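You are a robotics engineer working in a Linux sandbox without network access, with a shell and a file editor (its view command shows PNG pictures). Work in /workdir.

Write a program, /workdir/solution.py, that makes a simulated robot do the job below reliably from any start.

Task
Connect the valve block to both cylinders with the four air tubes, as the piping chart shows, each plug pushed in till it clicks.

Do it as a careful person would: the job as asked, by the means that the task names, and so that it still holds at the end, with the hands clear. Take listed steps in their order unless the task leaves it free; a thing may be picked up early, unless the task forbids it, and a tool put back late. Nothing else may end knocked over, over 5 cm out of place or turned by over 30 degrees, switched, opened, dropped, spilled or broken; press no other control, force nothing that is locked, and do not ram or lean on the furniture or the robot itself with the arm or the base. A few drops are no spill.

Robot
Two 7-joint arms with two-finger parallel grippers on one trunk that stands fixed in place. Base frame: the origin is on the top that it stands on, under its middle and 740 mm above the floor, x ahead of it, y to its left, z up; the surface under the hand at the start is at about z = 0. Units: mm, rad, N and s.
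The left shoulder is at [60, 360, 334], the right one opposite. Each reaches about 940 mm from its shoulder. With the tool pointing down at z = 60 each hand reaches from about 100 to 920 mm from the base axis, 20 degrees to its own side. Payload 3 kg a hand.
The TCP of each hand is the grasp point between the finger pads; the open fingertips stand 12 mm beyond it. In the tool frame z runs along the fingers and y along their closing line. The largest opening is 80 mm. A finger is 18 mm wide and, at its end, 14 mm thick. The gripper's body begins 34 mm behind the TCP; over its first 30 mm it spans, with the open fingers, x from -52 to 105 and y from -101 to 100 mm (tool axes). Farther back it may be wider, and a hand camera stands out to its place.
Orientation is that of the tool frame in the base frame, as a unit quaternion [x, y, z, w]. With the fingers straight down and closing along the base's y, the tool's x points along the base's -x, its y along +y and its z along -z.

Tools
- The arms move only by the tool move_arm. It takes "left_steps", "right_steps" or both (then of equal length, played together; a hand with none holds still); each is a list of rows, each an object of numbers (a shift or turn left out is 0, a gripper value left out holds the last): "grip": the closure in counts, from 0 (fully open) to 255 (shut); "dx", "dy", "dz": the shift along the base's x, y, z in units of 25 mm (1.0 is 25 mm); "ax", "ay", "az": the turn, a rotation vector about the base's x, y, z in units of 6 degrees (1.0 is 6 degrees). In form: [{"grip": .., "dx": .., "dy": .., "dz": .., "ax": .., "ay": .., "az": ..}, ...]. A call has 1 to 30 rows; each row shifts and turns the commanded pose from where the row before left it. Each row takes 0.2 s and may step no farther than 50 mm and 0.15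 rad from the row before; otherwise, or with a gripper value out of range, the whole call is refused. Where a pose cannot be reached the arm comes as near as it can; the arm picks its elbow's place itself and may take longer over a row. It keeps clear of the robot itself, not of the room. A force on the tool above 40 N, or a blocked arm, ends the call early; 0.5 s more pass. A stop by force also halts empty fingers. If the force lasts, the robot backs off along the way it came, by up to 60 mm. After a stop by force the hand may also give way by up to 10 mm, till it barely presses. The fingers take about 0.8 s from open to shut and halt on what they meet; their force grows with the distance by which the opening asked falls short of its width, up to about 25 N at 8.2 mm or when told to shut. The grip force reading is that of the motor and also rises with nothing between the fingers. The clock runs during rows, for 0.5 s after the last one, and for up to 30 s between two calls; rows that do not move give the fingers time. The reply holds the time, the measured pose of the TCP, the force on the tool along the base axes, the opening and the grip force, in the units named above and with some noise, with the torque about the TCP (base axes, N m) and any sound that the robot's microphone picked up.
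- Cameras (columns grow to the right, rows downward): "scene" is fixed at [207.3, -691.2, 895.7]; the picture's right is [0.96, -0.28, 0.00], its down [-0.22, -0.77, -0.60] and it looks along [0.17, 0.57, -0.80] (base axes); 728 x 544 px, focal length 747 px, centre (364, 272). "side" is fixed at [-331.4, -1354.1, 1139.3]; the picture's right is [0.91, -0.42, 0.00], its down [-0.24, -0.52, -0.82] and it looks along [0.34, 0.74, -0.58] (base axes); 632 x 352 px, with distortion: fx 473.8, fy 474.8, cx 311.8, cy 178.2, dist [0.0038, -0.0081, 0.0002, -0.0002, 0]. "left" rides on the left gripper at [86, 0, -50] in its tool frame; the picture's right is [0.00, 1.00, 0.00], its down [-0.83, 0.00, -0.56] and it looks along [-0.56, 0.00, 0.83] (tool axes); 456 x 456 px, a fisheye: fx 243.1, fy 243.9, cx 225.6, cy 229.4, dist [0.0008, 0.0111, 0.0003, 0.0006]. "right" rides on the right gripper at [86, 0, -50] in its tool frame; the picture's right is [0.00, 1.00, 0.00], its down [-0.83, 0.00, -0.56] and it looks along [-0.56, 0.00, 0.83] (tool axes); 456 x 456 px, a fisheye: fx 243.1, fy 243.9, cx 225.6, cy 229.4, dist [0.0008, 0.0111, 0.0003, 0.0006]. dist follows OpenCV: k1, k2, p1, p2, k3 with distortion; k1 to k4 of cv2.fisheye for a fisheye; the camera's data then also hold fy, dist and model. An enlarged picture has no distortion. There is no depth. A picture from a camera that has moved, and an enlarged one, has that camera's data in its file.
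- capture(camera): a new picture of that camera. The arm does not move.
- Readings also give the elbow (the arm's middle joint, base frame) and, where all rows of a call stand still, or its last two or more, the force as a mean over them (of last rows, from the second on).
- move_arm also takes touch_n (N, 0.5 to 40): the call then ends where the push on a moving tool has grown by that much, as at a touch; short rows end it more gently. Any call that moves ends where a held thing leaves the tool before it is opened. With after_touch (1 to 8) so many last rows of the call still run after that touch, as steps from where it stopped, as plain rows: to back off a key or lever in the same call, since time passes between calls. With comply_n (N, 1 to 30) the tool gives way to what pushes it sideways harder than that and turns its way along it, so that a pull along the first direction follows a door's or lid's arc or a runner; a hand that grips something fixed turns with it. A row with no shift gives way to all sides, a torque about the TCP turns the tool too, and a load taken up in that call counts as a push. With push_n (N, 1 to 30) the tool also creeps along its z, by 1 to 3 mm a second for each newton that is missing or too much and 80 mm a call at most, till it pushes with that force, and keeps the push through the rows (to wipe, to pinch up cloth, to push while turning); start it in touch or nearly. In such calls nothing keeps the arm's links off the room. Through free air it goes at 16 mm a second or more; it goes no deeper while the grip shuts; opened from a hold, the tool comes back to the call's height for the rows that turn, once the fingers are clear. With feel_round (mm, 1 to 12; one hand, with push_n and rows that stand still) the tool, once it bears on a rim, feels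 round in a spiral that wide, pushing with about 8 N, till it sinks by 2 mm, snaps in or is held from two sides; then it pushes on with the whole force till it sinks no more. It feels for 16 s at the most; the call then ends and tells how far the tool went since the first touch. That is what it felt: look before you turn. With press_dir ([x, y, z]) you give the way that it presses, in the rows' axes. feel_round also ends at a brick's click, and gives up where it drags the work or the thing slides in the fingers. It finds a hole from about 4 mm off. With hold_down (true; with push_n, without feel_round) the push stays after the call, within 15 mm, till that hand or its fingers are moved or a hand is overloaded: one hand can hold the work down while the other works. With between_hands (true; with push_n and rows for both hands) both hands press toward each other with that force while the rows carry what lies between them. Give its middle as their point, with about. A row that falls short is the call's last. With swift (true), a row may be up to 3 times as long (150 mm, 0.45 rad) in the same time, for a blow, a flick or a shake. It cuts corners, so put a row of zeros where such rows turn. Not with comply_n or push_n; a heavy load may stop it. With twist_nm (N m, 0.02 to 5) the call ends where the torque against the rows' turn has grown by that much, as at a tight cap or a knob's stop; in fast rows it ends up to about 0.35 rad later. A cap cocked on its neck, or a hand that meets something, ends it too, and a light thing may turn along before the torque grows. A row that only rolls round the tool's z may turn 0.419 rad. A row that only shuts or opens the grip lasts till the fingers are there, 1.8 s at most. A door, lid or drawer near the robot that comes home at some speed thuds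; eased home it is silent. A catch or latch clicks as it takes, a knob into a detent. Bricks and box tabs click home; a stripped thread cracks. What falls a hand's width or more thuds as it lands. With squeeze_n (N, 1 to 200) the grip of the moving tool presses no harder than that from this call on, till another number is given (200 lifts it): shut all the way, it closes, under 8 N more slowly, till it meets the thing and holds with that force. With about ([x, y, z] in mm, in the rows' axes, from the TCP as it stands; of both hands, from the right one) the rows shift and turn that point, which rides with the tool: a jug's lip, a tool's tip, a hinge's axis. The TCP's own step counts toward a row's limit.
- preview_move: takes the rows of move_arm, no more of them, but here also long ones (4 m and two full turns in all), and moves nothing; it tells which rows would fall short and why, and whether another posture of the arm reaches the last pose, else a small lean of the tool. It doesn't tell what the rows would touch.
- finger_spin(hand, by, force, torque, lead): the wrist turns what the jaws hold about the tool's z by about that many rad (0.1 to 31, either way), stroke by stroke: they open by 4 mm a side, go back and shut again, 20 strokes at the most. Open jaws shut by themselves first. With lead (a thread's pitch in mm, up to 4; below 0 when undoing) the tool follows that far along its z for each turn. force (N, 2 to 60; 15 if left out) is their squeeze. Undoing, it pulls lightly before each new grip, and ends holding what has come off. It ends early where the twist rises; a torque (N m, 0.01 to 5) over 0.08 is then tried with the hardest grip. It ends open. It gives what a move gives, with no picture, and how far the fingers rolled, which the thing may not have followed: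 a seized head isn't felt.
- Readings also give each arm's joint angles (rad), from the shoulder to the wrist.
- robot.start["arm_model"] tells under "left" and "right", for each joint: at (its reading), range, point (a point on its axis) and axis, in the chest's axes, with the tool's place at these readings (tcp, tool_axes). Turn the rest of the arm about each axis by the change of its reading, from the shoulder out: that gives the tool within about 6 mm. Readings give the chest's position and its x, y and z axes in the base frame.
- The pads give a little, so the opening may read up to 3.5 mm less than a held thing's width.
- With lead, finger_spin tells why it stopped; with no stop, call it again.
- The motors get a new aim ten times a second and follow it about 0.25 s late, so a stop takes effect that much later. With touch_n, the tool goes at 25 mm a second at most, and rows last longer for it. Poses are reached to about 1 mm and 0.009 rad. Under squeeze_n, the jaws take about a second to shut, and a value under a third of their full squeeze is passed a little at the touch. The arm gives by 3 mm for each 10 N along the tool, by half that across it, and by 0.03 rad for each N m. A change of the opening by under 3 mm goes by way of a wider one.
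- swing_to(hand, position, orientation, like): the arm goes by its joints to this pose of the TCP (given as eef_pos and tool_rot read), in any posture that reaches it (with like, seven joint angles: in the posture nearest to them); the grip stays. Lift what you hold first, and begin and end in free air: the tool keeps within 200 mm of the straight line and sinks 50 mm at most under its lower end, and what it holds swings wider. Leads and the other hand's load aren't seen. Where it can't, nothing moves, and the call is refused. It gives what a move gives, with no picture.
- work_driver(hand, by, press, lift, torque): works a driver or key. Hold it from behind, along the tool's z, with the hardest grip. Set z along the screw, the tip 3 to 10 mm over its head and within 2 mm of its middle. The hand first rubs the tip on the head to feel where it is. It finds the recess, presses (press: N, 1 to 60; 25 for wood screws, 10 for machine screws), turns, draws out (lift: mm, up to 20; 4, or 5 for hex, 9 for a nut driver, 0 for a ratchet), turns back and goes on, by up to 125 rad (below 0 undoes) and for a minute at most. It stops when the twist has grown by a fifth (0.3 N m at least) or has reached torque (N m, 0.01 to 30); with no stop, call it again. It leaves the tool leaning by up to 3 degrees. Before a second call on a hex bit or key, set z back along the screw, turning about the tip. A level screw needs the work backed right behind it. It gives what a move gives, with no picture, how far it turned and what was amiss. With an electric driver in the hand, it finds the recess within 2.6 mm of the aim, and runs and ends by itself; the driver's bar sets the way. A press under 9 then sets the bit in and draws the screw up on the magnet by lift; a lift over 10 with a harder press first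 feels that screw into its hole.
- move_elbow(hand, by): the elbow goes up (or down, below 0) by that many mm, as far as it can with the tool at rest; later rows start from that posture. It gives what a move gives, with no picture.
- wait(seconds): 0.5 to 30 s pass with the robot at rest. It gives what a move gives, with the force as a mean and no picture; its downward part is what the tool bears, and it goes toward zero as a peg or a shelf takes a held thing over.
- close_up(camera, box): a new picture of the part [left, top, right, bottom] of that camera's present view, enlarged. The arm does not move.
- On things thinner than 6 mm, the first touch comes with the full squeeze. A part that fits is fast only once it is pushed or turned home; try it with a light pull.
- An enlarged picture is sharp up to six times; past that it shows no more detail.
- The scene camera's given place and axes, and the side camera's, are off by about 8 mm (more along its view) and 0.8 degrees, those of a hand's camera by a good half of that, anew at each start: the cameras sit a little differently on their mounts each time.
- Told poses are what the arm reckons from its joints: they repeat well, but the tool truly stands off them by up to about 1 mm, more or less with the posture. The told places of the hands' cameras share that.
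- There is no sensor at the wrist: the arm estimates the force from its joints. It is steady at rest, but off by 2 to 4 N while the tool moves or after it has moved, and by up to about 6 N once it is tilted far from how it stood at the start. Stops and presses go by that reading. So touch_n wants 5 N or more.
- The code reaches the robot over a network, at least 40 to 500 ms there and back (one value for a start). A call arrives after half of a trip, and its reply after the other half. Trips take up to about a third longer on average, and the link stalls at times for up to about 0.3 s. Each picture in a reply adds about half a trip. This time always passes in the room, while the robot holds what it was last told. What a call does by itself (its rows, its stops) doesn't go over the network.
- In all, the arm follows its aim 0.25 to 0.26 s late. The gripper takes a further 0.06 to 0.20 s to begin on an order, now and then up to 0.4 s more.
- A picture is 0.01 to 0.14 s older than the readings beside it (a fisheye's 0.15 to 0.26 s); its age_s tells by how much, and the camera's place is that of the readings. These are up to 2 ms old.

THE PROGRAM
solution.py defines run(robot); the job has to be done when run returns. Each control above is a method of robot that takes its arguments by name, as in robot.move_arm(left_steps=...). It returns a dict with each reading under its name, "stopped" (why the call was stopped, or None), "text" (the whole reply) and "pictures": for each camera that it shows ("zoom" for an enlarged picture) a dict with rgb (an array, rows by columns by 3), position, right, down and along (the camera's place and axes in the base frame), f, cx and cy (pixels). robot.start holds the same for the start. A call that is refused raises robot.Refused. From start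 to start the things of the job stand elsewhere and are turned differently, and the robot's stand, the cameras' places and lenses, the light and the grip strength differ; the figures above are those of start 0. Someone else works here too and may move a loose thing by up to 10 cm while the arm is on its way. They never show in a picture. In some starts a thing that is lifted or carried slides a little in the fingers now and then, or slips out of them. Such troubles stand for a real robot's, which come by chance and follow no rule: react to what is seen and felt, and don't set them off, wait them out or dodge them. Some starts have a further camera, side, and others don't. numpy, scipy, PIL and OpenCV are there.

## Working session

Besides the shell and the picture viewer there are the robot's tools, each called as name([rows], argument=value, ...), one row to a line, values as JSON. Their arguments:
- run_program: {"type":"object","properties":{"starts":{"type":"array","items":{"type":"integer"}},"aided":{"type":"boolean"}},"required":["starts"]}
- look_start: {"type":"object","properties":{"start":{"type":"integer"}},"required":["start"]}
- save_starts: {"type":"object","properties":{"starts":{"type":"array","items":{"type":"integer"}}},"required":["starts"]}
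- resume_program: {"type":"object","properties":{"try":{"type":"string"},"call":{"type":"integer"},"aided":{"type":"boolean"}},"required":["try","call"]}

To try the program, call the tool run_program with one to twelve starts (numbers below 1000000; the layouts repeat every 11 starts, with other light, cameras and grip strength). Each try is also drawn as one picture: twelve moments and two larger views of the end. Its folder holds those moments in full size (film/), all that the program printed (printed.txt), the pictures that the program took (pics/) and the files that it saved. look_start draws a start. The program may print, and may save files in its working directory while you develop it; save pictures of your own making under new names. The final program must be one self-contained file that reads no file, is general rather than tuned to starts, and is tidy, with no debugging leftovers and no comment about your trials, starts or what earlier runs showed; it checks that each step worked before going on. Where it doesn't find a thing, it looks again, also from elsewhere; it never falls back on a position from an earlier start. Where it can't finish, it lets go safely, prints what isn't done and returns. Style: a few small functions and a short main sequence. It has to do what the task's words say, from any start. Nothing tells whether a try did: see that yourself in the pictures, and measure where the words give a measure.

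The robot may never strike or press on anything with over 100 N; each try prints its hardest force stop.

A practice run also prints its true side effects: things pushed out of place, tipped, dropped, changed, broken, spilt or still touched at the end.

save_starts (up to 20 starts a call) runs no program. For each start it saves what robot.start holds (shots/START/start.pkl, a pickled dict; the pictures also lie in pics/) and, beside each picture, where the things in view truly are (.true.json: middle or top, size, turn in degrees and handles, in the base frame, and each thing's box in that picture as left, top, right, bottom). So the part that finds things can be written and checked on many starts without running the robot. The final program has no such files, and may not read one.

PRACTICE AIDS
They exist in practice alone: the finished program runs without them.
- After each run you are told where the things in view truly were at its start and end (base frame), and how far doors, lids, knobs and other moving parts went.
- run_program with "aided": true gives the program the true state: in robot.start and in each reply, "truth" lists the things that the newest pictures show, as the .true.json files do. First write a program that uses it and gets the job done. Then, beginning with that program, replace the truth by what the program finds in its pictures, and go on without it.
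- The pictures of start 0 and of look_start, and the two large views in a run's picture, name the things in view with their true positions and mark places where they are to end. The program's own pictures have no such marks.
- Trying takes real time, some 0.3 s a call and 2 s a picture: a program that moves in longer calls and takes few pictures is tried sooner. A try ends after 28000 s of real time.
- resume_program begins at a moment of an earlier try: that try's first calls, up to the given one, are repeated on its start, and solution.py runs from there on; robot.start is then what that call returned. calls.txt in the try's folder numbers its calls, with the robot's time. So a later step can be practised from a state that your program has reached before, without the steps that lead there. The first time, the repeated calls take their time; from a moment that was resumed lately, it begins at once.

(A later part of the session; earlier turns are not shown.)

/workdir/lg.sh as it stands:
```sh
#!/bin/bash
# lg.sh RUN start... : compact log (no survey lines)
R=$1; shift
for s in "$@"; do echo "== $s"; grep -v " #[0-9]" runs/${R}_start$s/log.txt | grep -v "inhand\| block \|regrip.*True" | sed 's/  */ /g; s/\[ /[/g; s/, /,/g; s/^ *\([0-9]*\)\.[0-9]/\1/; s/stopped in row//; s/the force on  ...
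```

```bash
cd /workdir; pkill -f episode.py; ./lg.sh 026 2 5 6 7
```

```text
== 2
51 RELAY 2 c1.2 plug 0 [65,-203,16,-119,20] -> (60,-196,-93) (80,175,86)
112 RELAY 2 c2.0 tube 4 [199,-236,16,-101,20] -> (100,-196,-86) (79,175,93)
165 SLIDE 0 c1.4 rake 5 [301,-138,16,-180,-38] -> (288,194,72) (196,-178,-98)
199 unreachable left 22 [201. -82. 16. -109. 20.] [152. -99. 20. -85. 20.] left  row 25 (row 25: the arm would meet the robot's body; short 
199 RELAY 0 c3.1 tube 12 [201,-82,13,-109,0] -> (160,-196,-85) (130,174,94)
244 START 2 c1.9 plug 0 [101,-202,16,-90,20] SI -> (196,50,67)
292 press SI True [-17.6 0.3 53.6] [-11.4 6.9 1.8]
321 FINISH 3 c0.2 plug 0 [204,44,16,65,20] 1B ->
346 press 1B True [-20. 0.7 53.1] [-18.6 0.9 0.1]
371 START 1 c1.7 plug 0 [60,-208,16,-94,20] SO -> (196,122,66)
411 press SO True [-18.3 0.8 53.4] [-15.3 6.7 -0.2]
438 SLIDE 3 c3.0 shove -2 [161,145,16,2,-38] -> (210,131,69)
446 lower short 3.6 [160.8 145. 16.3 2.1 -38. ]
449 slide short [-5. 0.3 -0.6 0. -1.6] [0. -1.8 -0.9]  11 (right hand): touch
454 FINISH 3 c0.1 plug 0 [223,135,16,60,20] 1A ->
487 press 1A False [-19.8 0.9 51.9] [-16.4 -1. -3.7]
493 press 1A True [-17.6 0.5 55.1] [-13.6 0.1 3.8]
502 START 0 c1.7 plug 0 [100,216,16,98,20] CI -> (87,-112,-98)
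548 press CI True [-16.8 0.2 51.6] [-13.1 -2.7 -5.6]
576 BEND 3 c1.5 plug 0 [87,-125,13,-101,0] -> (87,-112,-98)
608 BEND 3 c2.6 plug 0 [88,-122,13,-101,0] -> (88,-112,-98)
647 BEND 3 c3.6 plug 0 [89,-121,13,-100,0] -> (88,-112,-98)
686 BEND 3 c4.7 plug 0 [89,-120,13,-99,0] -> (88,-112,-98)
724 BEND 3 c4.7 plug 0 [88,-121,13,-100,0] -> (105,-119,-93)
760 FINISH 3 c0.2 plug 0 [108,-129,16,-95,20] 2B ->
796 press 2B True [-17.3 0.7 53.7] [-12.4 4.1 1.7]
817 START 0 c4.8 plug 0 [158,186,16,95,20] CO -> (122,-196,-88)
856 press CO True [-17.6 0. 52. ] [-13.1 -2.1 -6. ]
882 FINISH 3 c0.1 plug 0 [124,-204,16,-89,20] 2A ->
910 press 2A True [-17.5 0.5 53.1] [-9.5 2.7 -1.4]
922 END plugged 8 real 1715 cpu 120
== 5
73 SLIDE 3 c1.4 rake 1 [251,103,16,180,-38] -> (227,-258,-82) (188,110,95)
97 RELAY 3 c1.7 tube 4 [183,78,16,104,20] -> (100,196,86) (79,-175,-93)
136 move_arm heard None stop row 2 (right hand): the arm was blocked (arm near the robot's body); the commanded pose i [98.3 163.4 106.3] {}
137 move_arm heard None stop row 3 (right hand): the arm was blocked (arm near the robot's body); the commanded pose i [98. 163.4 99.6] {'to
161 SLIDE 1 c1.4 rake 1 [291,38,16,180,-38] -> (277,-328,-76) (188,46,100)
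196 RELAY 1 c2.1 tube 6 [195,2,16,115,20] -> (100,196,90) (104,-175,-89)
236 move_arm heard None stop row 1 (right hand): the arm was blocked (arm near the robot's body); the commanded pose i [102.1 147. 110.6] {}
238 move_arm heard None stop row 2 (right hand): the arm was blocked (arm near the robot's body); the commanded pose i [102.2 147. 109. ] {'
279 RELAY 1 c2.8 tube 2 [143,-235,16,-91,20] -> (200,-196,-79) (130,169,100)
325 START 3 c0.0 plug 0 [204,-205,16,-80,20] SI -> (183,51,71)
372 press SI False [-28.2 -0.1 52.8] [-2. 1.7 -1.2]
380 move_arm heard snap stop row 3 (left hand): it sank and bears again,or is held from two sides; the commanded pose [303.8 -235.1 54.3] {'
405 SLIDE 3 c1.3 shove 1 [143,26,16,2,-38] -> (195,35,74)
414 lower short 2.5 [142.8 25.5 16.3 2.2 -38. ]
422 FINISH 3 c0.0 plug 0 [210,49,16,68,20] 1B ->
453 press 1B True [-17.5 -0.6 53.3] [-15.9 -3.2 1.5]
478 START 2 c0.2 plug 0 [126,-175,16,-81,20] SO -> (168,123,75)
518 press SO True [-20.1 -1.5 55.4] [-17.2 1.6 2. ]
546 FINISH 3 c0.0 plug 0 [170,118,16,75,20] 1A ->
575 press 1A True [-17.1 -0.5 52.2] [-8.5 -1.1 -2.7]
600 RELAY 1 c1.8 tube 4 [65,-141,13,-102,0] -> (80,-196,-93) (104,175,86)
645 START 3 c0.0 plug 0 [80,-208,16,-95,20] 2B -> (138,183,84)
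691 press 2B False [-34.8 -0.7 53.6] [-2. 0.5 -1.4]
695 move_arm heard snap stop row 3 (left hand): it sank and bears again,or is held from two sides; the commanded pose [307.3 -101.2 58.7] {'
722 FINISH 3 c0.0 plug 0 [124,183,16,92,20] CI ->
752 press CI True [-20. -0.1 54.7] [-18.8 -5.9 6.3]
762 RELAY 0 c2.9 plug 0 [67,160,13,82,0] -> (200,196,71) (80,-156,-108)
827 START 3 c0.0 plug 0 [66,-160,16,-114,20] 2A -> (86,207,98)
869 press 2A True [-22.1 -1.7 54.7] [4.4 -0.9 0.3]
896 FINISH 3 c0.0 plug 0 [69,214,16,105,20] CO ->
928 press CO True [-17.5 -0.4 54.4] [-11.4 -1.3 0.3]
940 END plugged 8 real 1723 cpu 102
== 6
77 RELAY 0 c2.0 tube 6 [142,104,13,103,0] -> (140,196,80) (80,-171,-99)
125 RELAY 0 c3.5 tube 4 [163,-68,13,99,0] -> (140,196,80) (80,-171,-99)
177 SLIDE 1 c1.5 rake -4 [295,43,16,180,-38] -> (240,-356,-78) (182,10,93)
202 slide short [46.1 0.6 0.5 0.2 -5.6] [-2. -1.6 0.7]  14 (right hand): touch
228 SLIDE 1 c1.5 rake 3 [240,-14,16,-180,-38] -> (240,-356,-86) (185,9,105)
270 RELAY 1 c2.3 plug 0 [179,20,16,92,20] -> (200,196,89) (195,-175,-90)
277 aim [-0.7 -0.4 0. 4.7 0. ]
326 START 3 c0.1 plug 0 [197,-182,13,-89,0] SI -> (195,-49,67)
367 press SI True [-18.3 -0.6 52.3] [-10.5 4.8 2. ]
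393 FINISH 3 c0.3 plug 0 [177,-39,16,71,20] 1B ->
405 aim [0.9 5.3 0. 1.3 0. ]
425 press 1B True [-15.9 0.5 52.8] [-16.2 -2.3 -3.6]
453 SLIDE 1 c3.4 shove 11 [95,-83,16,-2,-38] -> (153,-174,-89) (141,202,89)
471 RELAY 2 c1.7 plug 0 [64,-172,16,-105,20] -> (60,-196,-93) (80,175,86)
549 RELAY 1 c4.7 tube 10 [169,115,13,106,0] -> (60,196,100) (130,-169,-79)
597 unreachable right 22 [153. 59. 16. 117. 20.] [101. 131. 20. 91. 20.] right  row 23,24 (row 23: joint 1,2 at its end (1 is at the shoulde
597 unreachable right 22 [159. 44. 16. 111. 20.] [117. 115. 20. 88. 20.] right  row 26,27,28 (row 26: joint 1,2 at its end (1 is at the shou
597 RELAY 0 c4.4 tube 12 [164,29,13,114,0] -> (100,196,90) (104,-175,-89)
667 RELAY 1 c2.6 tube 6 [63,-152,13,-92,0] -> (80,-196,-90) (80,176,90)
715 START 3 c0.1 plug 0 [82,-207,16,-90,20] SO -> (195,23,67)
765 press SO True [-16.5 -0.6 53. ] [-11.5 3.4 -0.9]
792 FINISH 3 c0.0 plug 0 [218,24,16,61,20] 1A ->
822 press 1A True [-16.3 0.8 52.4] [-18.3 -2.4 -3.3]
832 SLIDE 2 c1.6 shove 8 [102,135,16,2,-38] -> (171,202,85) (133,-173,-94)
856 START 2 c0.2 plug 0 [199,217,16,80,20] CI -> (87,-212,-98)
901 press CI True [-18.5 0.4 51.9] [-17.2 -0.8 -3.2]
928 FINISH 3 c0.1 plug 0 [87,-222,16,-102,20] 2B ->
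960 press 2B True [-17.3 -0.4 53.8] [-10.9 3.4 1.2]
970 RELAY 1 c4.2 tube 12 [136,-66,13,-79,0] -> (100,-196,-86) (79,175,93)
1014 START 3 c0.1 plug 0 [99,-210,16,-90,20] 2A -> (137,123,84)
1059 press 2A True [-18.3 -0.4 54.4] [-13.4 2.9 0.6]
1088 FINISH 3 c0.0 plug 0 [135,110,16,82,20] CO ->
1118 press CO True [-16.8 0.4 52.6] [-11.7 -1.4 -4.3]
1132 END plugged 8 real 2037 cpu 128
== 7
49 RELAY 3 c1.7 tube 6 [217,-72,13,-84,0] -> (80,-196,-90) (80,176,90)
116 SLIDE 2 c1.4 rake -2 [308,-133,16,-180,-38] -> (318,255,67) (186,-115,-107)
149 RELAY 1 c1.7 tube 4 [150,-201,16,-91,20] -> (140,-196,-84) (105,174,95)
200 START 1 c0.1 plug 0 [185,-107,16,-116,20] SI -> (183,52,70)
218 aim [-3.6 -5.3 0. -0.5 0. ]
225 move_arm heard thud stop row 10 (left hand): the held thing left the tool; the commanded pose is now the measured [189.7 -89.5 135.4] {}
225 carry failed op 0.0 [189.7 -89.5 135.4 -115.8 19.7]
226 FAILED [189.3 -89.5 135.8 -115.9 19.9] 22.1
236 START 3 c0.2 plug 0 [188,-114,13,-109,0] SI -> (183,52,70)
281 press SI True [-17.6 0.6 50.5] [-9. 4.1 -0.2]
306 FINISH 3 c0.0 plug 0 [195,56,16,64,20] 1B ->
329 press 1B True [-16.7 0.1 53.9] [-12.7 0.7 0.4]
352 START 2 c1.0 plug 0 [141,-207,16,-87,20] SO -> (169,123,75)
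389 press SO True [-18.5 1. 53.6] [-10.2 3.7 -0.9]
414 FINISH 3 c0.3 plug 0 [141,113,16,82,20] 1A ->
441 press 1A True [-17.2 -0.1 53.3] [-12. -0.9 3.5]
464 START 1 c0.1 plug 0 [81,-209,16,-89,20] 2B -> (182,187,71)
503 press 2B True [-16.9 0.7 53.3] [-12.6 5.2 -0.1]
529 FINISH 3 c0.3 plug 0 [159,189,16,79,20] CI ->
555 press CI True [-19.5 0.2 53.3] [-13.3 -1. -1.2]
563 RELAY 0 c1.7 tube 4 [119,189,16,78,20] -> (100,196,86) (79,-175,-93)
611 START 3 c0.0 plug 0 [101,207,16,86,20] CO -> (88,-184,-98)
655 press CO True [-17.3 0.4 54. ] [-12.2 -1.2 1.1]
680 FINISH 3 c0.0 plug 0 [94,-194,16,-97,20] 2A ->
709 press 2A True [-15.8 0.4 53.7] [-9.6 3.6 1.6]
721 END plugged 8 real 1370 cpu 106
```

```bash
cd /workdir; ls runs | tail -12; ls runs/026_start0 | head -80; cat dev/episode.py; cat dev/sim.py
```

```text
025_start4
025_start5
025_start7
025_start8
026_start0
026_start1
026_start2
026_start3
026_start5
026_start6
026_start7
026_start9
a01.jpg
a01.pkl
a02.jpg
a02.pkl
a04.jpg
a04.pkl
a09.jpg
a09.pkl
a10.jpg
a10.pkl
a11.jpg
a11.pkl
a12.jpg
a12.pkl
a13.jpg
a13.pkl
a14.jpg
a14.pkl
a15.jpg
a15.pkl
a16.jpg
a16.pkl
a17.jpg
a17.pkl
a18.jpg
a18.pkl
a19.jpg
a19.pkl
a20.jpg
a20.pkl
a21.jpg
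a21.pkl
calls.txt
film
film.png
log.txt
m01.jpg
m01.pkl
m02.jpg
m02.pkl
m03.jpg
m03.pkl
m04.jpg
m04.pkl
m05.jpg
m05.pkl
m06.jpg
m06.pkl
m07.jpg
m07.pkl
m08.jpg
m08.pkl
m09.jpg
m09.pkl
m10.jpg
m10.pkl
m11.jpg
m11.pkl
m12.jpg
m12.pkl
m13.jpg
m13.pkl
m14.jpg
m14.pkl
m15.jpg
m15.pkl
m16.jpg
m16.pkl
m17.jpg
m17.pkl
m18.jpg
m18.pkl
m19.jpg
m19.pkl
m20.jpg
m20.pkl
m21.jpg
m21.pkl
p11.jpg
p11.pkl
"""Whole jobs on my own tube model: python dev/episode.py TAG 'SETTINGS' SEED..."""
import pickle,sys,time,glob,os
SRC=os.environ.get('SRC','src')
exec(''.join(open(f).read() for f in sorted(glob.glob(SRC+'/[a-f]*.py'))))
sys.path.insert(0,'dev'); from sim import Sim,N
np.set_printoptions(precision=0,suppress=True,linewidth=160)
ORDER='true'; VERB=0; RANDOM=0; CAP=30; TOP=12
tag=sys.argv[1]; exec(sys.argv[2])
def layout(i):
    f='v/lay%d.pkl'%i
    if not os.path.exists(f):
        rd='runs/011_start0' if i==0 else 'runs/012_start%d'%i
        cal=pickle.load(open('dev/cal.pkl','rb')); block=Block(cal[i,'l'][0])
        views=[View(pickle.load(open(rd+'/l_z%d.pkl'%k,'rb'))['pic'],cal[i,'l'][1]) for k in range(3)]
        table=Map(views,block,6,(-60,-500),(350,380))
        T=[(c,t.points) for c in ('blue','black') for t in find_tubes(table,block,c,[])]
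        table.eye=None; table.layers={k:table.layers[k].astype(np.float32) for k in ('brass','filled')}; del table.points
        pickle.dump((table.__dict__,block.pose,T),open(f,'wb'))
    d,b,T=pickle.load(open(f,'rb')); table=Map.__new__(Map); table.__dict__=d
    return table,Block(b),T
def observe(S,block,t):
    ends=[]
    for e in (0,1):
        p,y,_=S.end(t,e); port=S.ports[t][e]
        ends.append(End(block.collar(port),block.yaw,port=port) if port else End(p*[1,1,0]+7*UP,y))
    return Tube(ends,S.points(t).copy())
def above(S,a,b):
    A,B=S.points(a),S.points(b); f=lambda P:np.stack([np.interp(np.linspace(0,N,120),np.arange(N+1),c) for c in P.T],-1)
    A,B=f(A),f(B); D=cdist(A[:,:2],B[:,:2]); i,j=np.unravel_index(D.argmin(),D.shape)
    return 0 if D.min()>4 else np.sign(A[i,2]-B[j,2])
def draw(S,cols,block,move,text):
    im=np.full((210,400,3),(120,165,205),np.uint8); px=lambda P:np.round(np.stack([180-np.asarray(P)[...,1]*.45,170-np.asarray(P)[...,0]*.45],-1)).astype(np.int32)
    cv2.rectangle(im,px([385,block.middle[1]+250]),px([325,block.middle[1]-250]),(170,170,170),-1)
    for c,r in (((0,0),47),((40,360),85),((40,-360),85),((240,block.middle[1]-305),13)): cv2.circle(im,px(c),int(r*.45),(230,230,230),-1)
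    segs=[(P[k:k+2,2].mean(),P[k:k+2],t,2) for t in range(4) for P in [S.points(t)] for k in range(N)]
    segs+=[(p[2],np.array([p+3*heading(y),p+36*heading(y)]),t,5) for t in range(4) for e in (0,1) for p,y,_ in [S.end(t,e)]]
    for z,P,t,w in sorted(segs,key=lambda s:s[0]): cv2.polylines(im,[px(P)],False,[(255,120,0),(255,190,90),(0,0,0),(80,60,80)][t],w,cv2.LINE_AA)
    if move: cv2.circle(im,px(move.grip),5,(0,0,255),1); cv2.circle(im,px(move.way[-1]),4,(0,160,0),1)
    cv2.putText(im,text,(3,205),0,0.45,(0,0,0),1); return im
def episode(seed):
    rng=np.random.default_rng(seed); table,block,T=layout(seed%11); cols=[c for c,_ in T]
    mu=rng.uniform(.4,.8); S=Sim(4,mid=block.middle[1],mu=mu,mut=mu); brass=np.array([240,block.middle[1]-305])
    for t in range(4): S.put(t,[(-900-30*t,-186),(-900-30*t,186)])
    order=list(rng.permutation(4))
    for t in order:
        P=T[t][1]
        while RANDOM:
            c=np.array([rng.uniform(50,305),rng.uniform(-110,95)+block.middle[1]*.5,0]); P=c+np.outer(SHARE-.5,heading(90+rng.normal(0,13)))*372
            Q=laid(P,(0,0)).balls[:,:2]
            if Q[:,0].max()<312 and Q[:,0].min()>0 and cdist(Q,[(0,0)]).min()>52 and cdist(Q,[(40,360),(40,-360)]).min()>100 and cdist(Q,[brass]).min()>30: break
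        S.put(t,P,z=22); S.wait(0.5)
    known=list(order) if ORDER=='true' else list(rng.permutation(4))
    setbacks=[]; ims=[]; hist=''; events=[]; t0=time.time(); done=False; cpu=0; states=[]
    for n in range(CAP):
        if ORDER=='true' or (ORDER=='colour' and n==0):
            wins={a:sum(above(S,a,b) for b in range(4) if b!=a and (ORDER=='true' or cols[a]!=cols[b])) for a in range(4)}
            for _ in range(3):
              for a,b in itertools.combinations(list(known),2):
                if (ORDER=='true' or cols[a]!=cols[b]) and known.index(a)<known.index(b) and above(S,a,b)>0: known.remove(a); known.insert(known.index(b)+1,a)
        if ORDER=='none': known=sorted(rng.permutation(4),key=lambda t:sum(map(bool,S.ports[t])))
        pile=tuple((cols[t],observe(S,block,t)) for t in known)
        if all(len(t.ports)==2 for _,t in pile): done=True; break
        states.append(([(c,[(e.rear,e.yaw,e.port) for e in t.ends],t.points) for c,t in pile],list(setbacks))); pickle.dump(states,open('/tmp/st_%s_%d.pkl'%(tag,seed),'wb'))
        move=None
        for _ in range(6):
            P=Planner(table,block,setbacks); c0=time.process_time(); step=P.search(pile); cpu+=time.process_time()-c0
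            if not step: break
            move=P.move(pile,step); after=step.pile[step.place if SLIDING[step.hold] else -1][1]
            if reach_margin(move.grip)>-4: break
            hist+='u'
            setbacks.append((move.grip,NEVER)); move=None
        if not move: events.append('stuck'); break
        t=known[step.place]; tube=pile[step.place][1]
        kind='F' if len(after.ports)==2 else 'S' if move.port else 'k' if move.kind=='rake' else 'v' if move.kind=='shove' else 'b' if tube.ports else 'r'
        ims.append(draw(S,cols,block,move,'%d %s c%.1f %s %s'%(n,kind,step.cost,move.kind,'-> %d,%d'%(after.ends[0].rear[0],after.ends[1].rear[0]))))
        before=[S.points(k).copy() for k in range(4)]; S.film=[]
        if kind in 'kv':
            S.rake(move.grip,move.way[0])
        else:
            balls=np.concatenate([o.balls for _,o in pile if o is not tube and len(o.ports)<2]+[np.array([[9e3,0,0,0,0]])])
            if finger_room(np.array([move.kind]),move.grip[None],balls).min()<rng.normal(-1,1.5):
                hist+='x'; setbacks.append((move.grip,1.5)); continue
            way=[w.copy() for w in move.way]
            if kind in 'rS':
                off=rng.normal(-12 if kind=='S' else 15 if after.ends[1].rear[0]<180 else 0,15)
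                for w,k in zip(way[7:],[1,1,1,1,1,1,.7,.45,.2]): w[0]+=off*k
            S.grab(t,move.grip); S.go(*way[:-1]); S.go(way[-1],step=5)
            if move.port: S.go(at_port(block,move.port,21.5,move.grip),step=3)
            S.release(move.port); known.remove(t); known.append(t)
        hist+=kind; setbacks.append((move.grip,0.7))
        far=max(np.linalg.norm(S.points(k)-before[k],axis=1).max() for k in range(4) if k!=t)
        if far>90 and kind not in 'kv': hist+='!'
        pts=np.array([p for _,ps in S.film for p in ps]).reshape(-1,3); pts=pts[pts[:,2]<45]
        if cdist(pts[:,:2],[brass]).min()<14: events.append('brass@%d'%n)
        if min(S.points(k)[:,0].min() for k in range(4))<-60: events.append('edge@%d'%n)
        if not np.isfinite(S.d.qpos).all() or S.d.qpos[2]>0.9: events.append('nan'); break
    ims.append(draw(S,cols,block,None,'end'))
    while len(ims)%5: ims.append(0*ims[0])
    cv2.imwrite('v/E%s_%d.png'%(tag,seed),np.vstack([np.hstack(ims[j:j+5]) for j in range(0,len(ims),5)]))
    print(tag,seed,'L%d'%(seed%11),'ok' if done else 'FAIL',n,hist,*events[:3],'%.0fs cpu %.0f'%(time.time()-t0,cpu),flush=True)
def show(seed,n):
    table,block,T=layout(seed%11); st,sb=pickle.load(open('/tmp/st_%s_%d.pkl'%(tag,seed),'rb'))[n]
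    pile=tuple((c,Tube([End(r,y,port=p) for r,y,p in E],P)) for c,E,P in st); P=Planner(table,block,sb)
    for c,t in pile: print(c,[e.port or (*e.rear[:2].round().astype(int).tolist(),int(e.yaw)) for e in t.ends],'astray'*int(P.astray(t)>0))
    for s in sorted(P.steps(pile,0),key=lambda s:s.cost)[:TOP]:
        a=s.pile[s.place if SLIDING[s.hold] else -1][1]; g=P.holds(pile[s.place][1])[0][s.hold]
        print('%.1f'%s.cost,s.place,KIND[s.hold],STEPS[s.hold],g,'own %.1f all %.1f m %d'%(P.holds(pile[s.place][1])[1][s.hold],P.costs(pile,s.place)[s.hold],reach_margin(g)),[e.port or e.rear[:2].round().astype(int).tolist() for e in a.ends],P.progress(s.pile)-P.progress(pile))
    s=P.search(pile); print('best',s and (s.cost,s.place,KIND[s.hold]))
for s in sys.argv[3:]: show(*map(int,s.split(':'))) if ':' in s else episode(int(s))
"""My own rough physics model of the tubes, for offline trials."""
import mujoco, numpy as np
from scipy.spatial.transform import Rotation as Rot
mujoco.set_mju_user_warning(lambda m:None)
N=20; SEG=0.372/N
def quat(R): q=R.as_quat(); return np.r_[q[3],q[:3]]
class Sim:
    def __init__(s,n=4,mid=-40,EI=1.15e-3,mp=0.014,mt=0.0075,mu=0.6,mut=0.6,damp=0.3,fl=0.0,dt=0.003):
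        k=EI/SEG; X=''
        for t in range(n):
            def plug(sg,tag): return f'<geom type="cylinder" fromto="0 0 0 {sg*.012} 0 0" size=".0065" mass="{mp*.15}" friction="{mu}"/><geom type="box" pos="{sg*.022} 0 0" size=".010 .0068 .0068" mass="{mp*.75}" friction="{mu}"/><geom type="capsule" fromto="{sg*.032} 0 0 {sg*.045} 0 0" size=".003" mass="{mp*.1}" friction="{mu}"/>'
            X+=f'<body name="t{t}_0" pos="0 0 {1+t}"><freejoint/>{plug(-1,0)}'
            for i in range(1,N+2):
                kk=k*(2 if i in(1,N+1) else 1)
                X+=f'<body name="t{t}_{i}" pos="{0 if i==1 else SEG} 0 0"><joint type="ball" stiffness="{kk}" damping="{kk*damp}" armature="1e-6" frictionloss="{fl}"/>'
                X+=plug(1,1) if i==N+1 else f'<geom type="capsule" fromto="0 0 0 {SEG} 0 0" size=".003" mass="{mt/N}" friction="{mut}"/>'
            X+='</body>'*(N+2)
        m=mid/1000
        W=''.join(f'<weld name="w{t}_{j}" body1="{b}" body2="t{t}_{i}" active="false" solref="0.015 1" solimp="0.99 0.99 0.001" torquescale="1"/>' for t in range(n) for j,(b,i) in enumerate((('hand',0),('world',0),('world',N+1))))
        s.m=mujoco.MjModel.from_xml_string(f'''<mujoco><option timestep="{dt}" integrator="implicitfast" cone="elliptic" impratio="3" iterations="30" tolerance="1e-6"/>
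<default><geom solref="0.008 1" friction="0.1"/></default><worldbody><geom type="plane" size="2 2 1"/>
<geom type="box" pos=".36 {m} .015" size=".035 .25 .015"/><geom type="box" pos=".39 {m} .05" size=".035 .25 .03"/><geom type="box" pos=".36 {m} .003" size=".044 .255 .003"/>
<geom type="cylinder" pos="0 0 .04" size=".047 .04"/><geom type="cylinder" pos=".04 .36 .1" size=".085 .1"/><geom type="cylinder" pos=".04 -.36 .1" size=".085 .1"/>
<body name="hand" mocap="true" pos="0 0 3"/><body name="rake" mocap="true" pos="0 0 4"><geom type="box" pos="0 0 0" size=".0025 .014 .03" friction="0.05" priority="1"/></body>{X}</worldbody><equality>{W}</equality></mujoco>''')
        s.d=mujoco.MjData(s.m); s.n=n; s.dt=dt; s.at=None; s.held=None; s.film=None
        s.b=np.array([[s.m.body(f't{t}_{i}').id for i in range(N+2)] for t in range(n)])
        s.mass,s.inertia,s.invw=s.m.body_mass.copy(),s.m.body_inertia.copy(),s.m.body_invweight0.copy()
        s.ports=[[None,None] for t in range(n)]
    def put(s,t,points,z=8):
        """Lay a tube along points (mm) from collar to collar."""
        P=np.asarray(points,float)[:,:2]; a=np.r_[0,np.linalg.norm(np.diff(P,axis=0),axis=1).cumsum()]
        Q=np.stack([np.interp(np.linspace(0,a[-1],N+1),a,c) for c in P.T],-1); D=np.diff(Q,axis=0)
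        y=np.unwrap(np.arctan2(D[:,1],D[:,0])); y=np.convolve(np.r_[y[0],y[0],y,y[-1],y[-1]],np.ones(5)/5,'valid'); y=np.r_[y[0],y,y[-1]]
        o=s.m.jnt_qposadr[s.m.body_jntadr[s.b[t,0]]]
        s.d.qpos[o:o+3]=[*Q[0]/1000,z/1000]; s.d.qpos[o+3:o+7]=quat(Rot.from_euler('z',y[0]))
        for i in range(N+1): s.d.qpos[o+7+4*i:o+11+4*i]=quat(Rot.from_euler('z',y[i+1]-y[i]))
        mujoco.mj_forward(s.m,s.d)
    def wait(s,T): mujoco.mj_step(s.m,s.d,int(T/s.dt))
    def points(s,t): return s.d.xpos[s.b[t,1:]]*1000
    def end(s,t,e):
        b=s.b[t,-1 if e else 0]; v=s.d.xmat[b].reshape(3,3)[:,0]*(1 if e else -1)
        return s.d.xpos[b]*1000,np.degrees(np.arctan2(v[1],v[0])),np.degrees(np.arcsin(v[2]))
    def weld(s,t,j,body,frame):
        e=s.m.equality(f'w{t}_{j}').id; s.m.eq_obj2id[e]=body
        R=Rot.from_matrix(s.d.xmat[frame].reshape(3,3)); B=Rot.from_matrix(s.d.xmat[body].reshape(3,3))
        s.m.eq_data[e,:3]=0; s.m.eq_data[e,3:6]=R.inv().apply(s.d.xpos[body]-s.d.xpos[frame]); s.m.eq_data[e,6:10]=quat(R.inv()*B)
        s.heavy(body,True); s.d.eq_active[e]=1; return e
    def heavy(s,body,on):
        s.m.body_mass[body]=0.3 if on else s.mass[body]; s.m.body_inertia[body]=3e-3 if on else s.inertia[body]
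        s.m.body_invweight0[body]=[3.3,330] if on else s.invw[body]
    def hand(s,p,k=0):
        s.at=np.array(p,float); s.d.mocap_pos[k]=s.at[:3]/1000
        a,b=np.radians(s.at[3])/2,np.radians(180-s.at[4])/2
        s.d.mocap_quat[k]=[np.cos(a)*np.cos(b),-np.sin(a)*np.sin(b),np.cos(a)*np.sin(b),np.sin(a)*np.cos(b)]
    def grab(s,t,p):
        s.hand(p); mujoco.mj_forward(s.m,s.d)
        c=s.d.xipos[s.b[t]]*1000; i=np.linalg.norm(c[:,:2]-p[:2],axis=1).argmin()
        s.held=(t,i,s.weld(t,0,s.b[t,i],s.m.body('hand').id)); s.lag=s.at.copy()
    def go(s,*poses,step=18,k=0):
        """Rows of 0.2 s like the robot's, followed with a lag."""
        aim=s.at.copy(); sub=5
        for goal in list(poses)+[poses[-1]]*3:
            d=goal-aim; n=int(max(np.linalg.norm(d[:3])/step,np.linalg.norm(d[3:])/min(8,2+step/5)))+1
            m=int(n*0.2/s.dt/sub)
            for p in np.linspace(aim,goal,m+1)[1:]:
                s.hand(s.at+(p-s.at)*min(1,s.dt*sub/0.1),k); mujoco.mj_step(s.m,s.d,sub)
            aim=np.array(goal,float)
            if s.film is not None: s.film.append((s.at.copy(),[s.points(t) for t in range(s.n)]))
    def release(s,port=None):
        t,i,e=s.held
        s.heavy(s.b[t,i],False)
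        if port: s.weld(t,1+(i>0),s.b[t,i],0); s.ports[t][int(i>0)]=port
        s.d.eq_active[e]=0; s.held=None; s.wait(1.0)
    def rake(s,a,b):
        P=lambda p,z:np.array([*p[:2],z,p[3],0.])
        s.hand(P(a,60),1); s.go(P(a,29),step=15,k=1); s.go(P(b,29),step=6,k=1); s.hand([0,0,4000,0,0],1); s.wait(0.3)
```

```bash
cd /workdir; for s in 0 1 3 9; do echo == $s; grep -E "press|regrip|snap|pop|FAILED|inhand" runs/026_start$s/log.txt | sed 's/  */ /g' | cut -c1-170; done
```

```text
== 0
 98.8 FAILED [168.9 237.4 22.5 104.6 20.3] 13.9
 293.2 FAILED [ 270.1 -157.7 20.5 -179.8 -38.2] 0.0
 323.4 FAILED [ 270.2 -158.3 20.6 -179.8 -38.3] 0.0
 355.8 FAILED [ 269.4 -159.2 20.6 -180. -37.9] 0.0
 555.7 inhand (array([14.4, -0.3, -5.3]), 104, 46)
 562.3 press SI False [-18.5 -0.9 49.7] [-13. -1. -0.6]
 567.1 regrip STOPPER IN False 0.0
 571.7 regrip STOPPER IN False 0.0
 575.1 FAILED [ 275.8 -235.3 50.7 -0.1 0.2] 22.1
 694.8 inhand (array([13.1, -0.1, -8.1]), 95, 47)
 701.4 press SI True [-19.5 -0.3 53.1] [-14.5 0.6 -0.3]
 757.6 inhand (array([ 8.1, -0.1, -7.7]), 93, 46)
 764.3 press 1B False [-17.4 -0. 52.1] [-11.1 3.1 -6.3]
 769.1 regrip 1B True 12.9
 771.4 press 1B True [-20.1 0.4 54.9] [-19.6 -1.1 5.8]
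 835.2 inhand (array([11.4, -0.2, -9.2]), 94, 46)
 841.9 press SO False [-22. -0.6 54.8] [-22.1 3.2 2.8]
 846.4 regrip STOPPER OUT True 13.0
 848.1 press SO False [-16.9 -0. 54.3] [-10. 1.1 3.6]
 853.1 regrip STOPPER OUT True 13.0
 855.4 press SO True [-18.2 -0.2 53.3] [-15.6 -1.4 1.6]
 908.0 inhand (array([ 7.2, -0.1, -7.7]), 90, 46)
 914.6 press 1A False [-19. -0.1 53.2] [-13. 2.6 -2.1]
 919.6 regrip 1A True 13.0
 921.8 press 1A True [-16.7 0.1 55. ] [-10.6 -0.4 4.1]
1041.2 inhand (array([ 8.9, -0.2, -9.2]), 90, 46)
1047.8 press 2B False [-17.5 -0.2 54.3] [-11.5 -0.7 1. ]
1052.8 regrip 2B True 14.5
1054.9 press 2B True [-19.1 -0.3 54.4] [-16.3 1.7 0.4]
1107.0 inhand (array([ 7.2, -0.7, -9.6]), 90, 45)
1113.6 press CI False [-18.4 -0.2 52.9] [-11.8 0.2 0. ]
1118.7 regrip CLAMP IN True 14.5
1120.8 press CI True [-17.1 0.1 54.6] [-8.9 -2. 1.4]
1176.7 inhand (array([10.3, -0.1, -7.8]), 93, 47)
1183.4 press CO True [-17.8 0.2 53. ] [-13.3 -1.2 -0.4]
1242.4 inhand (array([11.6, -0. , -8.3]), 90, 47)
1249.0 press 2A True [-17.6 -0.2 53.6] [-11.7 1. 0.5]
== 1
 323.3 inhand (array([13.2, -1.3, -9.9]), 90, 44)
 330.2 press SI True [-19.2 -0.2 53.8] [-14.6 2.8 1. ]
 382.3 inhand (array([ 8.3, -0.2, -8.2]), 90, 46)
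 389.2 press 1B True [-17.1 -0.2 53. ] [-11.1 1.2 0.1]
 560.3 inhand (array([10.8, -0.8, -8.9]), 90, 47)
 567.4 press SO True [-19.6 -0.4 54. ] [-11.9 0.4 0.8]
 624.9 inhand (array([ 7.8, -0.7, -7.8]), 91, 46)
 631.8 press 1A True [-17. -0.1 52. ] [-12.1 -1.4 -3.5]
 715.5 inhand (array([ 9. , -0.3, -9. ]), 91, 47)
 722.6 press CI True [-17.3 -0.1 52.8] [-15.5 -5.6 -1.8]
1155.9 inhand (array([ 8.6, -0.3, -8.1]), 90, 46)
1162.8 press 2B True [-16.5 -0.2 53.2] [-11.1 2.9 -0.2]
1286.9 inhand (array([ 8.6, -0.6, -8.7]), 92, 47)
1294.0 press CO True [-17. -0.2 52.2] [-13.1 -2. -5.6]
1353.7 inhand (array([11.9, -0.6, -9.9]), 90, 46)
1360.5 press 2A True [-18. -0.1 54.1] [-12.6 0. -0.2]
== 3
 218.2 FAILED [ 81.3 -82.4 21.3 -2.2 -38.1] 0.0
 490.8 inhand (array([ 8.6, 0.5, -6.5]), 94, 46)
 496.3 press SI False [-20.9 -0.1 49.8] [-14.6 4.7 1. ]
 500.5 regrip STOPPER IN True 14.5
 502.1 press SI False [-19.3 -0.3 52.1] [-11.3 4.7 3.7]
 505.9 regrip STOPPER IN True 14.5
 507.5 press SI False [-20.3 0. 50.6] [-11.9 2.6 1.3]
 530.8 FAILED [ 121.1 -186.5 16.6 -89. 0.2] 22.1
 828.1 inhand (array([ 8. , 0.2, -6.5]), 90, 46)
 833.6 press SI False [-19.1 0.1 50.9] [-12.6 4.4 2.4]
 837.2 regrip STOPPER IN True 14.9
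 839.0 press SI False [-20. -0.4 51.4] [-12. 5.3 3.9]
 843.1 regrip STOPPER IN True 14.9
 844.7 press SI True [-17.9 -0.1 51.8] [-9.1 3.6 2.5]
 911.4 inhand (array([ 8.1, 0.1, -10. ]), 93, 45)
 916.9 press 1B True [-16.6 0.5 53.9] [-11.9 2.8 1.2]
 973.2 inhand (array([ 8.8, -0.1, -9.1]), 96, 45)
 978.8 press SO False [-18.7 -0.1 53. ] [-10.5 0.8 -2.5]
 982.4 regrip STOPPER OUT True 14.9
 984.2 press SO True [-20.3 -1.9 55. ] [-12.2 2.2 1.8]
1030.9 inhand (array([12.2, 0.5, -9.4]), 90, 45)
1036.4 press 1A True [-17.6 0.4 53.6] [-17.4 2. 3. ]
1264.2 FAILED [175.1 171.8 20.3 2. -38.2] 0.0
== 9
 501.0 inhand (array([13.3, -0.4, -9.2]), 90, 44)
 506.6 press SI True [-20.7 -0.6 54.3] [-17.2 3.8 2.2]
 550.1 inhand (array([ 8.9, -0.3, -7.3]), 90, 47)
 555.6 press 1B True [-16.4 -1.1 52.3] [-15.9 -2.8 1.6]
 613.2 inhand (array([12.3, 0.7, -8.6]), 91, 46)
 618.8 press SO True [-20.1 -0.2 54.1] [-14.9 0.9 -0.6]
 666.2 inhand (array([ 9.9, -0.2, -7.8]), 90, 46)
 671.8 press 1A True [-18.2 -1.2 52.9] [-16.8 -3.8 -1. ]
 830.3 inhand (array([11. , 0. , -9.1]), 90, 45)
 835.9 press 2B True [-18.8 -0.7 53.8] [-16.2 3.5 2.7]
 886.7 inhand (array([ 6.7, 0.2, -9.4]), 90, 44)
 892.3 press CI False [-17.2 -0.9 53.4] [-10. -6.5 4.5]
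 895.9 move_arm heard snap stop None [302.1 156.9 54.4] {}
 895.9 regrip CLAMP IN True 14.5
 897.9 press CI False [-22.2 -0.4 53.4] [-23.4 -10. 4.2]
 902.3 regrip CLAMP IN True 14.5
 903.8 press CI False [-17.2 -0.4 53.6] [-11.8 -14.2 5.8]
 906.0 move_arm heard pop stop None [280.4 160.4 54.3] {}
 916.9 FAILED [ 98.2 187.9 18.6 95.1 20.1] 22.4
 945.1 regrip STOPPER IN True 14.5
 947.6 press SI False [-24.3 -0.7 53.3] [-21.7 3.9 -0.8]
 960.1 regrip STOPPER OUT True 14.5
 962.4 press SO False [-23.1 -0.4 53.3] [-22.7 1.4 0.9]
 974.8 regrip 2B True 14.5
 977.0 press 2B False [-22.5 -0.4 53.4] [-23.2 0.7 2.5]
 989.8 regrip 1B True 12.5
 991.8 press 1B False [-26.5 -0.6 53.9] [0.1 0. 0.7]
1013.0 regrip 1A True 12.5
1015.1 press 1A False [-24.9 -1. 53.8] [ 1.9 -1.8 3.1]
1056.4 inhand (array([ 7.3, 0.4, -9.5]), 91, 45)
1062.0 press CI True [-17.3 -1.1 53.5] [-11.1 -4.4 4.2]
1108.8 inhand (array([10. , 0.1, -8.2]), 90, 46)
1114.4 press CO True [-18.4 -1.2 53.3] [-15. -6.3 1.2]
1164.4 inhand (array([10.5, -0.3, -7.9]), 90, 47)
1170.0 press 2A True [-18.4 -0.6 53.4] [-18.6 3. 7.1]
```

```bash
cd /workdir; sed 's/  */ /g' runs/026_start3/log.txt | grep -v "inhand\|regrip\|press" | cut -c1-210; cat mont.py
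```

```text
 27.0 block right [ 324.2 -140.8 45.2 -0. ]
 50.1 block left [ 324.2 -140.3 45.7 0.1]
 50.1 #1 l blu (35,-216,-98) (81,152,84) | bla (303,-288,-86) (264,80,94) | bla (211,-229,-79) (208,142,90) | blu (279,-426,-77) (114,-103,133)
 67.8 RELAY 2 c3.4 plug 0 [209, 154, 16, 90, 20] -> (160,196,81) (105,-171,-98)
 113.6 #2 r blu (36,-214,-98) (82,151,83) | bla (303,-288,-85) (264,80,93) | blu (109,-94,130) (277,-413,-71) | bla (102,-166,-101) (161,198,81)
 113.6 SLIDE 1 c1.3 rake 1 [275, 73, 16, 180, -38] -> (304,-290,-76) (186,81,109)
 145.2 #3 r blu (36,-215,-98) (83,151,83) | bla (301,-267,-73) (174,79,114) | blu (277,-414,-72) (109,-94,129) | bla (102,-166,-99) (161,197,81)
 145.2 unreachable right 22 [204. 22. 16. 118. 20.] [122. 131. 20. 92. 20.] right hand would fall short: row 23 (row 23: the arm would meet the robot's body; short by 12.0 mm and 0.0 rad; another posture of the
 145.2 RELAY 1 c4.5 tube 8 [204, 22, 13, 118, 0] -> (120,196,91) (130,-175,-88)
 192.3 #4 r blu (36,-214,-98) (82,151,83) | bla (117,197,96) (101,-167,-101) | blu (109,-94,129) (277,-413,-72) | bla (161,196,82) (137,-170,-89)
 209.3 SLIDE 2 c4.5 shove -2 [83, -82, 16, -2, -38] -> (203,-98,117) (277,-418,-82)
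 218.2 lower short 5.0 [ 83. -82. 16.3 -2. -38. ]
 218.2 slide short [-107.8 3.4 5.3 -0.2 -13.1] [ 1.6 -1.4 -0.7] stopped in row 4 (left hand): the force on the tool changed by as much as was asked; the commanded pose now lies on the row's line, as far along a
 218.2 FAILED [ 81.3 -82.4 21.3 -2.2 -38.1] 0.0
 222.8 #5 l blu (82,152,84) (35,-216,-98) | blu (110,-94,129) (277,-414,-71) | bla (100,-169,-100) (117,197,95) | bla (137,-170,-89) (160,198,82)
 222.8 SLIDE 1 c4.5 shove -4 [74, -70, 16, -2, -38] -> (213,-98,114) (279,-418,-86)
 244.4 slide short [-4.2 1. 2.8 -0.9 -0.5] [ 0.1 -1. 1.5] stopped in row 25 (left hand): the force on the tool changed by as much as was asked; the commanded pose now lies on the row's line, as far along as the
 248.8 #6 l blu (82,152,84) (35,-215,-98) | blu (286,-446,-56) - | bla (176,-169,-127) (128,187,114) | bla (182,-144,-78) (169,189,104)
 265.5 unreachable right 22 [191. 121. 16. 105. 20.] [ 85. 115. 20. 94. 20.] right hand would fall short: row 27, 28, 29 (row 27: joint 1, 2 at its end (1 is at the shoulder); short by 43.0 mm and 0.0 rad; anot
 265.5 RELAY 3 c2.7 tube 12 [195, 106, 13, 106, 0] -> (80,196,90) (80,-176,-90)
 308.0 #7 r blu (35,-215,-97) (83,151,81) | blu (286,-445,-60) (189,-97,90) | bla (177,-177,-78) (124,184,99) | bla (56,-181,-98) (99,184,83)
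 308.0 RELAY 2 c2.7 tube 12 [135, 89, 13, 93, 0] -> (140,196,84) (105,-174,-95)
 349.8 #8 r blu (83,152,81) (36,-215,-98) | blu (286,-446,-60) (189,-96,90) | bla (57,-182,-99) (95,184,75) | bla (122,-171,-91) (143,195,84)
 349.8 RELAY 1 c2.3 plug 0 [190, -85, 13, 91, 0] -> (200,196,89) (195,-175,-90)
 395.7 #9 r blu (83,152,81) (36,-214,-98) | bla (95,183,75) (56,-181,-99) | bla (122,-172,-91) (143,191,84) | blu (202,-172,-87) (201,198,87)
 409.3 RELAY 3 c2.1 plug 0 [203, -184, 16, -88, 20] -> (160,-196,-85) (130,174,94)
 450.1 #10 l blu (83,152,82) (36,-216,-98) | bla (99,184,83) (56,-182,-97) | bla (142,195,83) (122,-171,-91) | blu (160,-197,-85) (121,173,95)
 450.1 START 2 c4.3 plug 0 [123, -183, 13, -91, 0] SI -> (195,-49,67)
 530.8 FAILED [ 121.1 -186.5 16.6 -89. 0.2] 22.1
 540.5 #11 l blu (83,152,81) (35,-216,-98) | bla (120,-172,-95) (191,184,72) | bla (55,-181,-96) (94,185,77) | blu (168,176,87) (162,-196,-90)
 540.5 RELAY 1 c2.6 plug 0 [120, -184, 16, -96, 20] -> (100,-196,-94) (129,174,85)
 593.7 #12 l blu (82,153,81) (35,-216,-98) | bla (55,-182,-97) (94,184,75) | blu (162,-196,-90) (168,176,88) | bla (100,-197,-97) (126,169,90)
 593.7 RELAY 2 c1.9 plug 0 [163, -208, 16, -90, 20] -> (160,-196,-85) (130,174,94)
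 643.0 #13 l blu (36,-215,-98) (82,153,82) | bla (56,-181,-97) (94,186,75) | bla (100,-210,-99) (133,156,90) | blu (120,168,104) (162,-199,-89)
 643.0 RELAY 3 c2.0 tube 2 [163, -186, 16, -90, 20] -> (140,-196,-88) (130,175,91)
 693.5 #14 l blu (35,-216,-98) (82,152,82) | bla (98,184,82) (56,-182,-97) | bla (99,-211,-98) (134,156,89) | blu (144,-194,-90) (120,177,96)
 693.5 RELAY 2 c3.3 tube 4 [104, -181, 16, -98, 20] -> (200,-196,-89) (195,175,90)
 741.7 #15 l blu (35,-216,-98) (82,152,82) | bla (56,-182,-97) (94,185,75) | blu (147,-190,-96) (145,181,96) | bla (200,-194,-89) (182,174,93)
 741.7 RELAY 2 c1.4 plug 0 [146, -202, 16, -96, 20] -> (100,-196,-94) (129,174,85)
 791.3 #16 l blu (82,153,82) (35,-215,-98) | bla (55,-181,-96) (99,183,84) | bla (200,-194,-89) (183,175,93) | blu (99,-197,-93) (121,173,87)
 791.3 START 2 c0.2 plug 0 [200, -206, 13, -90, 0] SI -> (195,-49,67)
 854.2 #17 l blu (35,-216,-98) (82,152,83) | bla (98,183,82) (56,-182,-97) | blu (121,173,88) (99,-198,-93) | bla (162,-68,76) SI
 854.2 SLIDE 3 c1.3 shove 1 [152, -77, 16, -2, -38] -> (205,-70,70)
 874.6 #18 l blu (83,153,82) (35,-216,-98) | bla (99,184,81) (56,-182,-97) | blu (99,-198,-94) (122,174,88) | bla (217,-67,60) SI
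 888.3 FINISH 3 c0.1 plug 0 [223, -57, 16, 60, 20] 1B ->
 899.3 aim [2.2 5.6 0. 2.5 0. ]
 927.1 #19 r blu (36,-215,-98) (83,152,82) | bla (57,-182,-99) (100,183,84) | blu (99,-197,-94) (122,173,88) | bla SI 1B
 940.9 START 2 c0.3 plug 0 [99, -209, 16, -95, 20] SO -> (195,22,66)
 993.9 #20 l blu (35,-216,-98) (82,152,82) | bla (55,-182,-97) (94,184,76) | bla SI 1B | blu (168,5,75) SO
1009.6 FINISH 3 c0.1 plug 0 [172, 17, 16, 75, 20] 1A ->
1048.5 #21 r blu (36,-215,-98) (83,152,81) | bla (57,-181,-99) (95,184,75) | bla SI 1B | blu 1A SO
1062.8 SLIDE 0 c4.2 shove 14 [51, -105, 16, -2, -38] -> (112,-219,-86) (82,152,97)
1074.7 slide short [-80.2 2.4 -0.2 -0.1 -7.3] [ 2.3 -0.8 0.9] stopped in row 14 (left hand): the force on the tool changed by as much as was asked; the commanded pose now lies on the row's line, as far along as
1079.5 #22 l blu (88,147,99) (86,-216,-106) | bla (102,184,95) (116,-184,-96) | bla 1B SI | blu 1A SO
1079.5 SLIDE 0 c5.0 shove 11 [105, -131, 16, -2, -38] -> (88,148,106) (134,-218,-98)
1103.6 #23 l blu (106,128,118) (159,-220,-99) | bla (112,170,117) (186,-193,-122) | bla 1B SI | blu SO 1A
1121.0 SLIDE 1 c1.5 shove 5 [123, 135, 16, 2, -38] -> (167,174,109) (180,-194,-103)
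1136.1 #24 r blu (106,127,117) (157,-224,-96) | bla (189,175,90) (184,-191,-136) | bla 1B SI | blu SO 1A
1136.1 RELAY 0 c6.2 plug 0 [101, 138, 16, 117, 20] -> (160,196,77) (80,-167,-102)
1192.9 #25 r bla (194,176,85) (182,-193,-128) | bla 1B SI | blu SO 1A | blu (160,198,79) (88,-163,-102)
1192.9 SLIDE 0 c1.4 shove 3 [186, 153, 16, 2, -38] -> (237,179,79) (176,-196,-96)
1216.4 #26 r bla (248,177,83) (184,-192,-121) | bla SI 1B | blu 1A SO | blu (89,-165,-101) (160,198,79)
1216.4 SLIDE 0 c1.4 rake 5 [253, 138, 16, 180, -38] -> (197,178,91) (178,-192,-88)
1246.9 #27 r bla (183,177,88) (174,-169,-99) | bla SI 1B | blu SO 1A | blu (89,-165,-102) (160,198,80)
1246.9 SLIDE 0 c1.4 shove 1 [176, 171, 16, 2, -38] -> (227,180,81) (174,-174,-107)
1264.2 lower short 4.0 [175.8 171.2 16.3 2. -38. ]
1264.2 slide short [-50.7 -1.1 4.3 -0. -13.2] [0.3 2.2 0. ] stopped in row 4 (right hand): the force on the tool changed by as much as was asked; the commanded pose now lies on the row's line, as far along as t
1264.2 FAILED [175.1 171.8 20.3 2. -38.2] 0.0
1268.8 #28 r bla (184,179,90) (173,-169,-98) | bla 1B SI | blu SO 1A | blu (160,198,80) (89,-164,-102)
1268.8 SLIDE 0 c1.6 shove 8 [177, 119, 16, 2, -38] -> (214,181,85) (174,-173,-104)
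1291.2 #29 r bla (231,180,92) (177,-176,-111) | bla 1B SI | blu 1A SO | blu (88,-165,-101) (160,198,79)
1291.2 CAP
1291.2 END plugged 4 real 2413 cpu 218
import sys,cv2,numpy as np
out=sys.argv[1]; cols=int(sys.argv[2]); sc=float(sys.argv[3]); fs=sys.argv[4:]
ims=[]
for f in fs:
    i=cv2.imread(f)
    if i is None: print('missing',f); continue
    if i.shape[0]==i.shape[1]==456: i=cv2.rotate(i,cv2.ROTATE_180)
    i=cv2.resize(i,None,fx=sc,fy=sc,interpolation=cv2.INTER_CUBIC if sc>1 else cv2.INTER_AREA)
    cv2.putText(i,f.split('/')[-1][:-4],(4,14),0,0.5,(0,255,255),1); ims.append(i)
H=max(i.shape[0] for i in ims);W=max(i.shape[1] for i in ims)
rows=(len(ims)+cols-1)//cols
M=np.zeros((rows*H,cols*W,3),np.uint8)
for k,i in enumerate(ims): M[k//cols*H:k//cols*H+i.shape[0],k%cols*W:k%cols*W+i.shape[1]]=i
cv2.imwrite(out,M)
```

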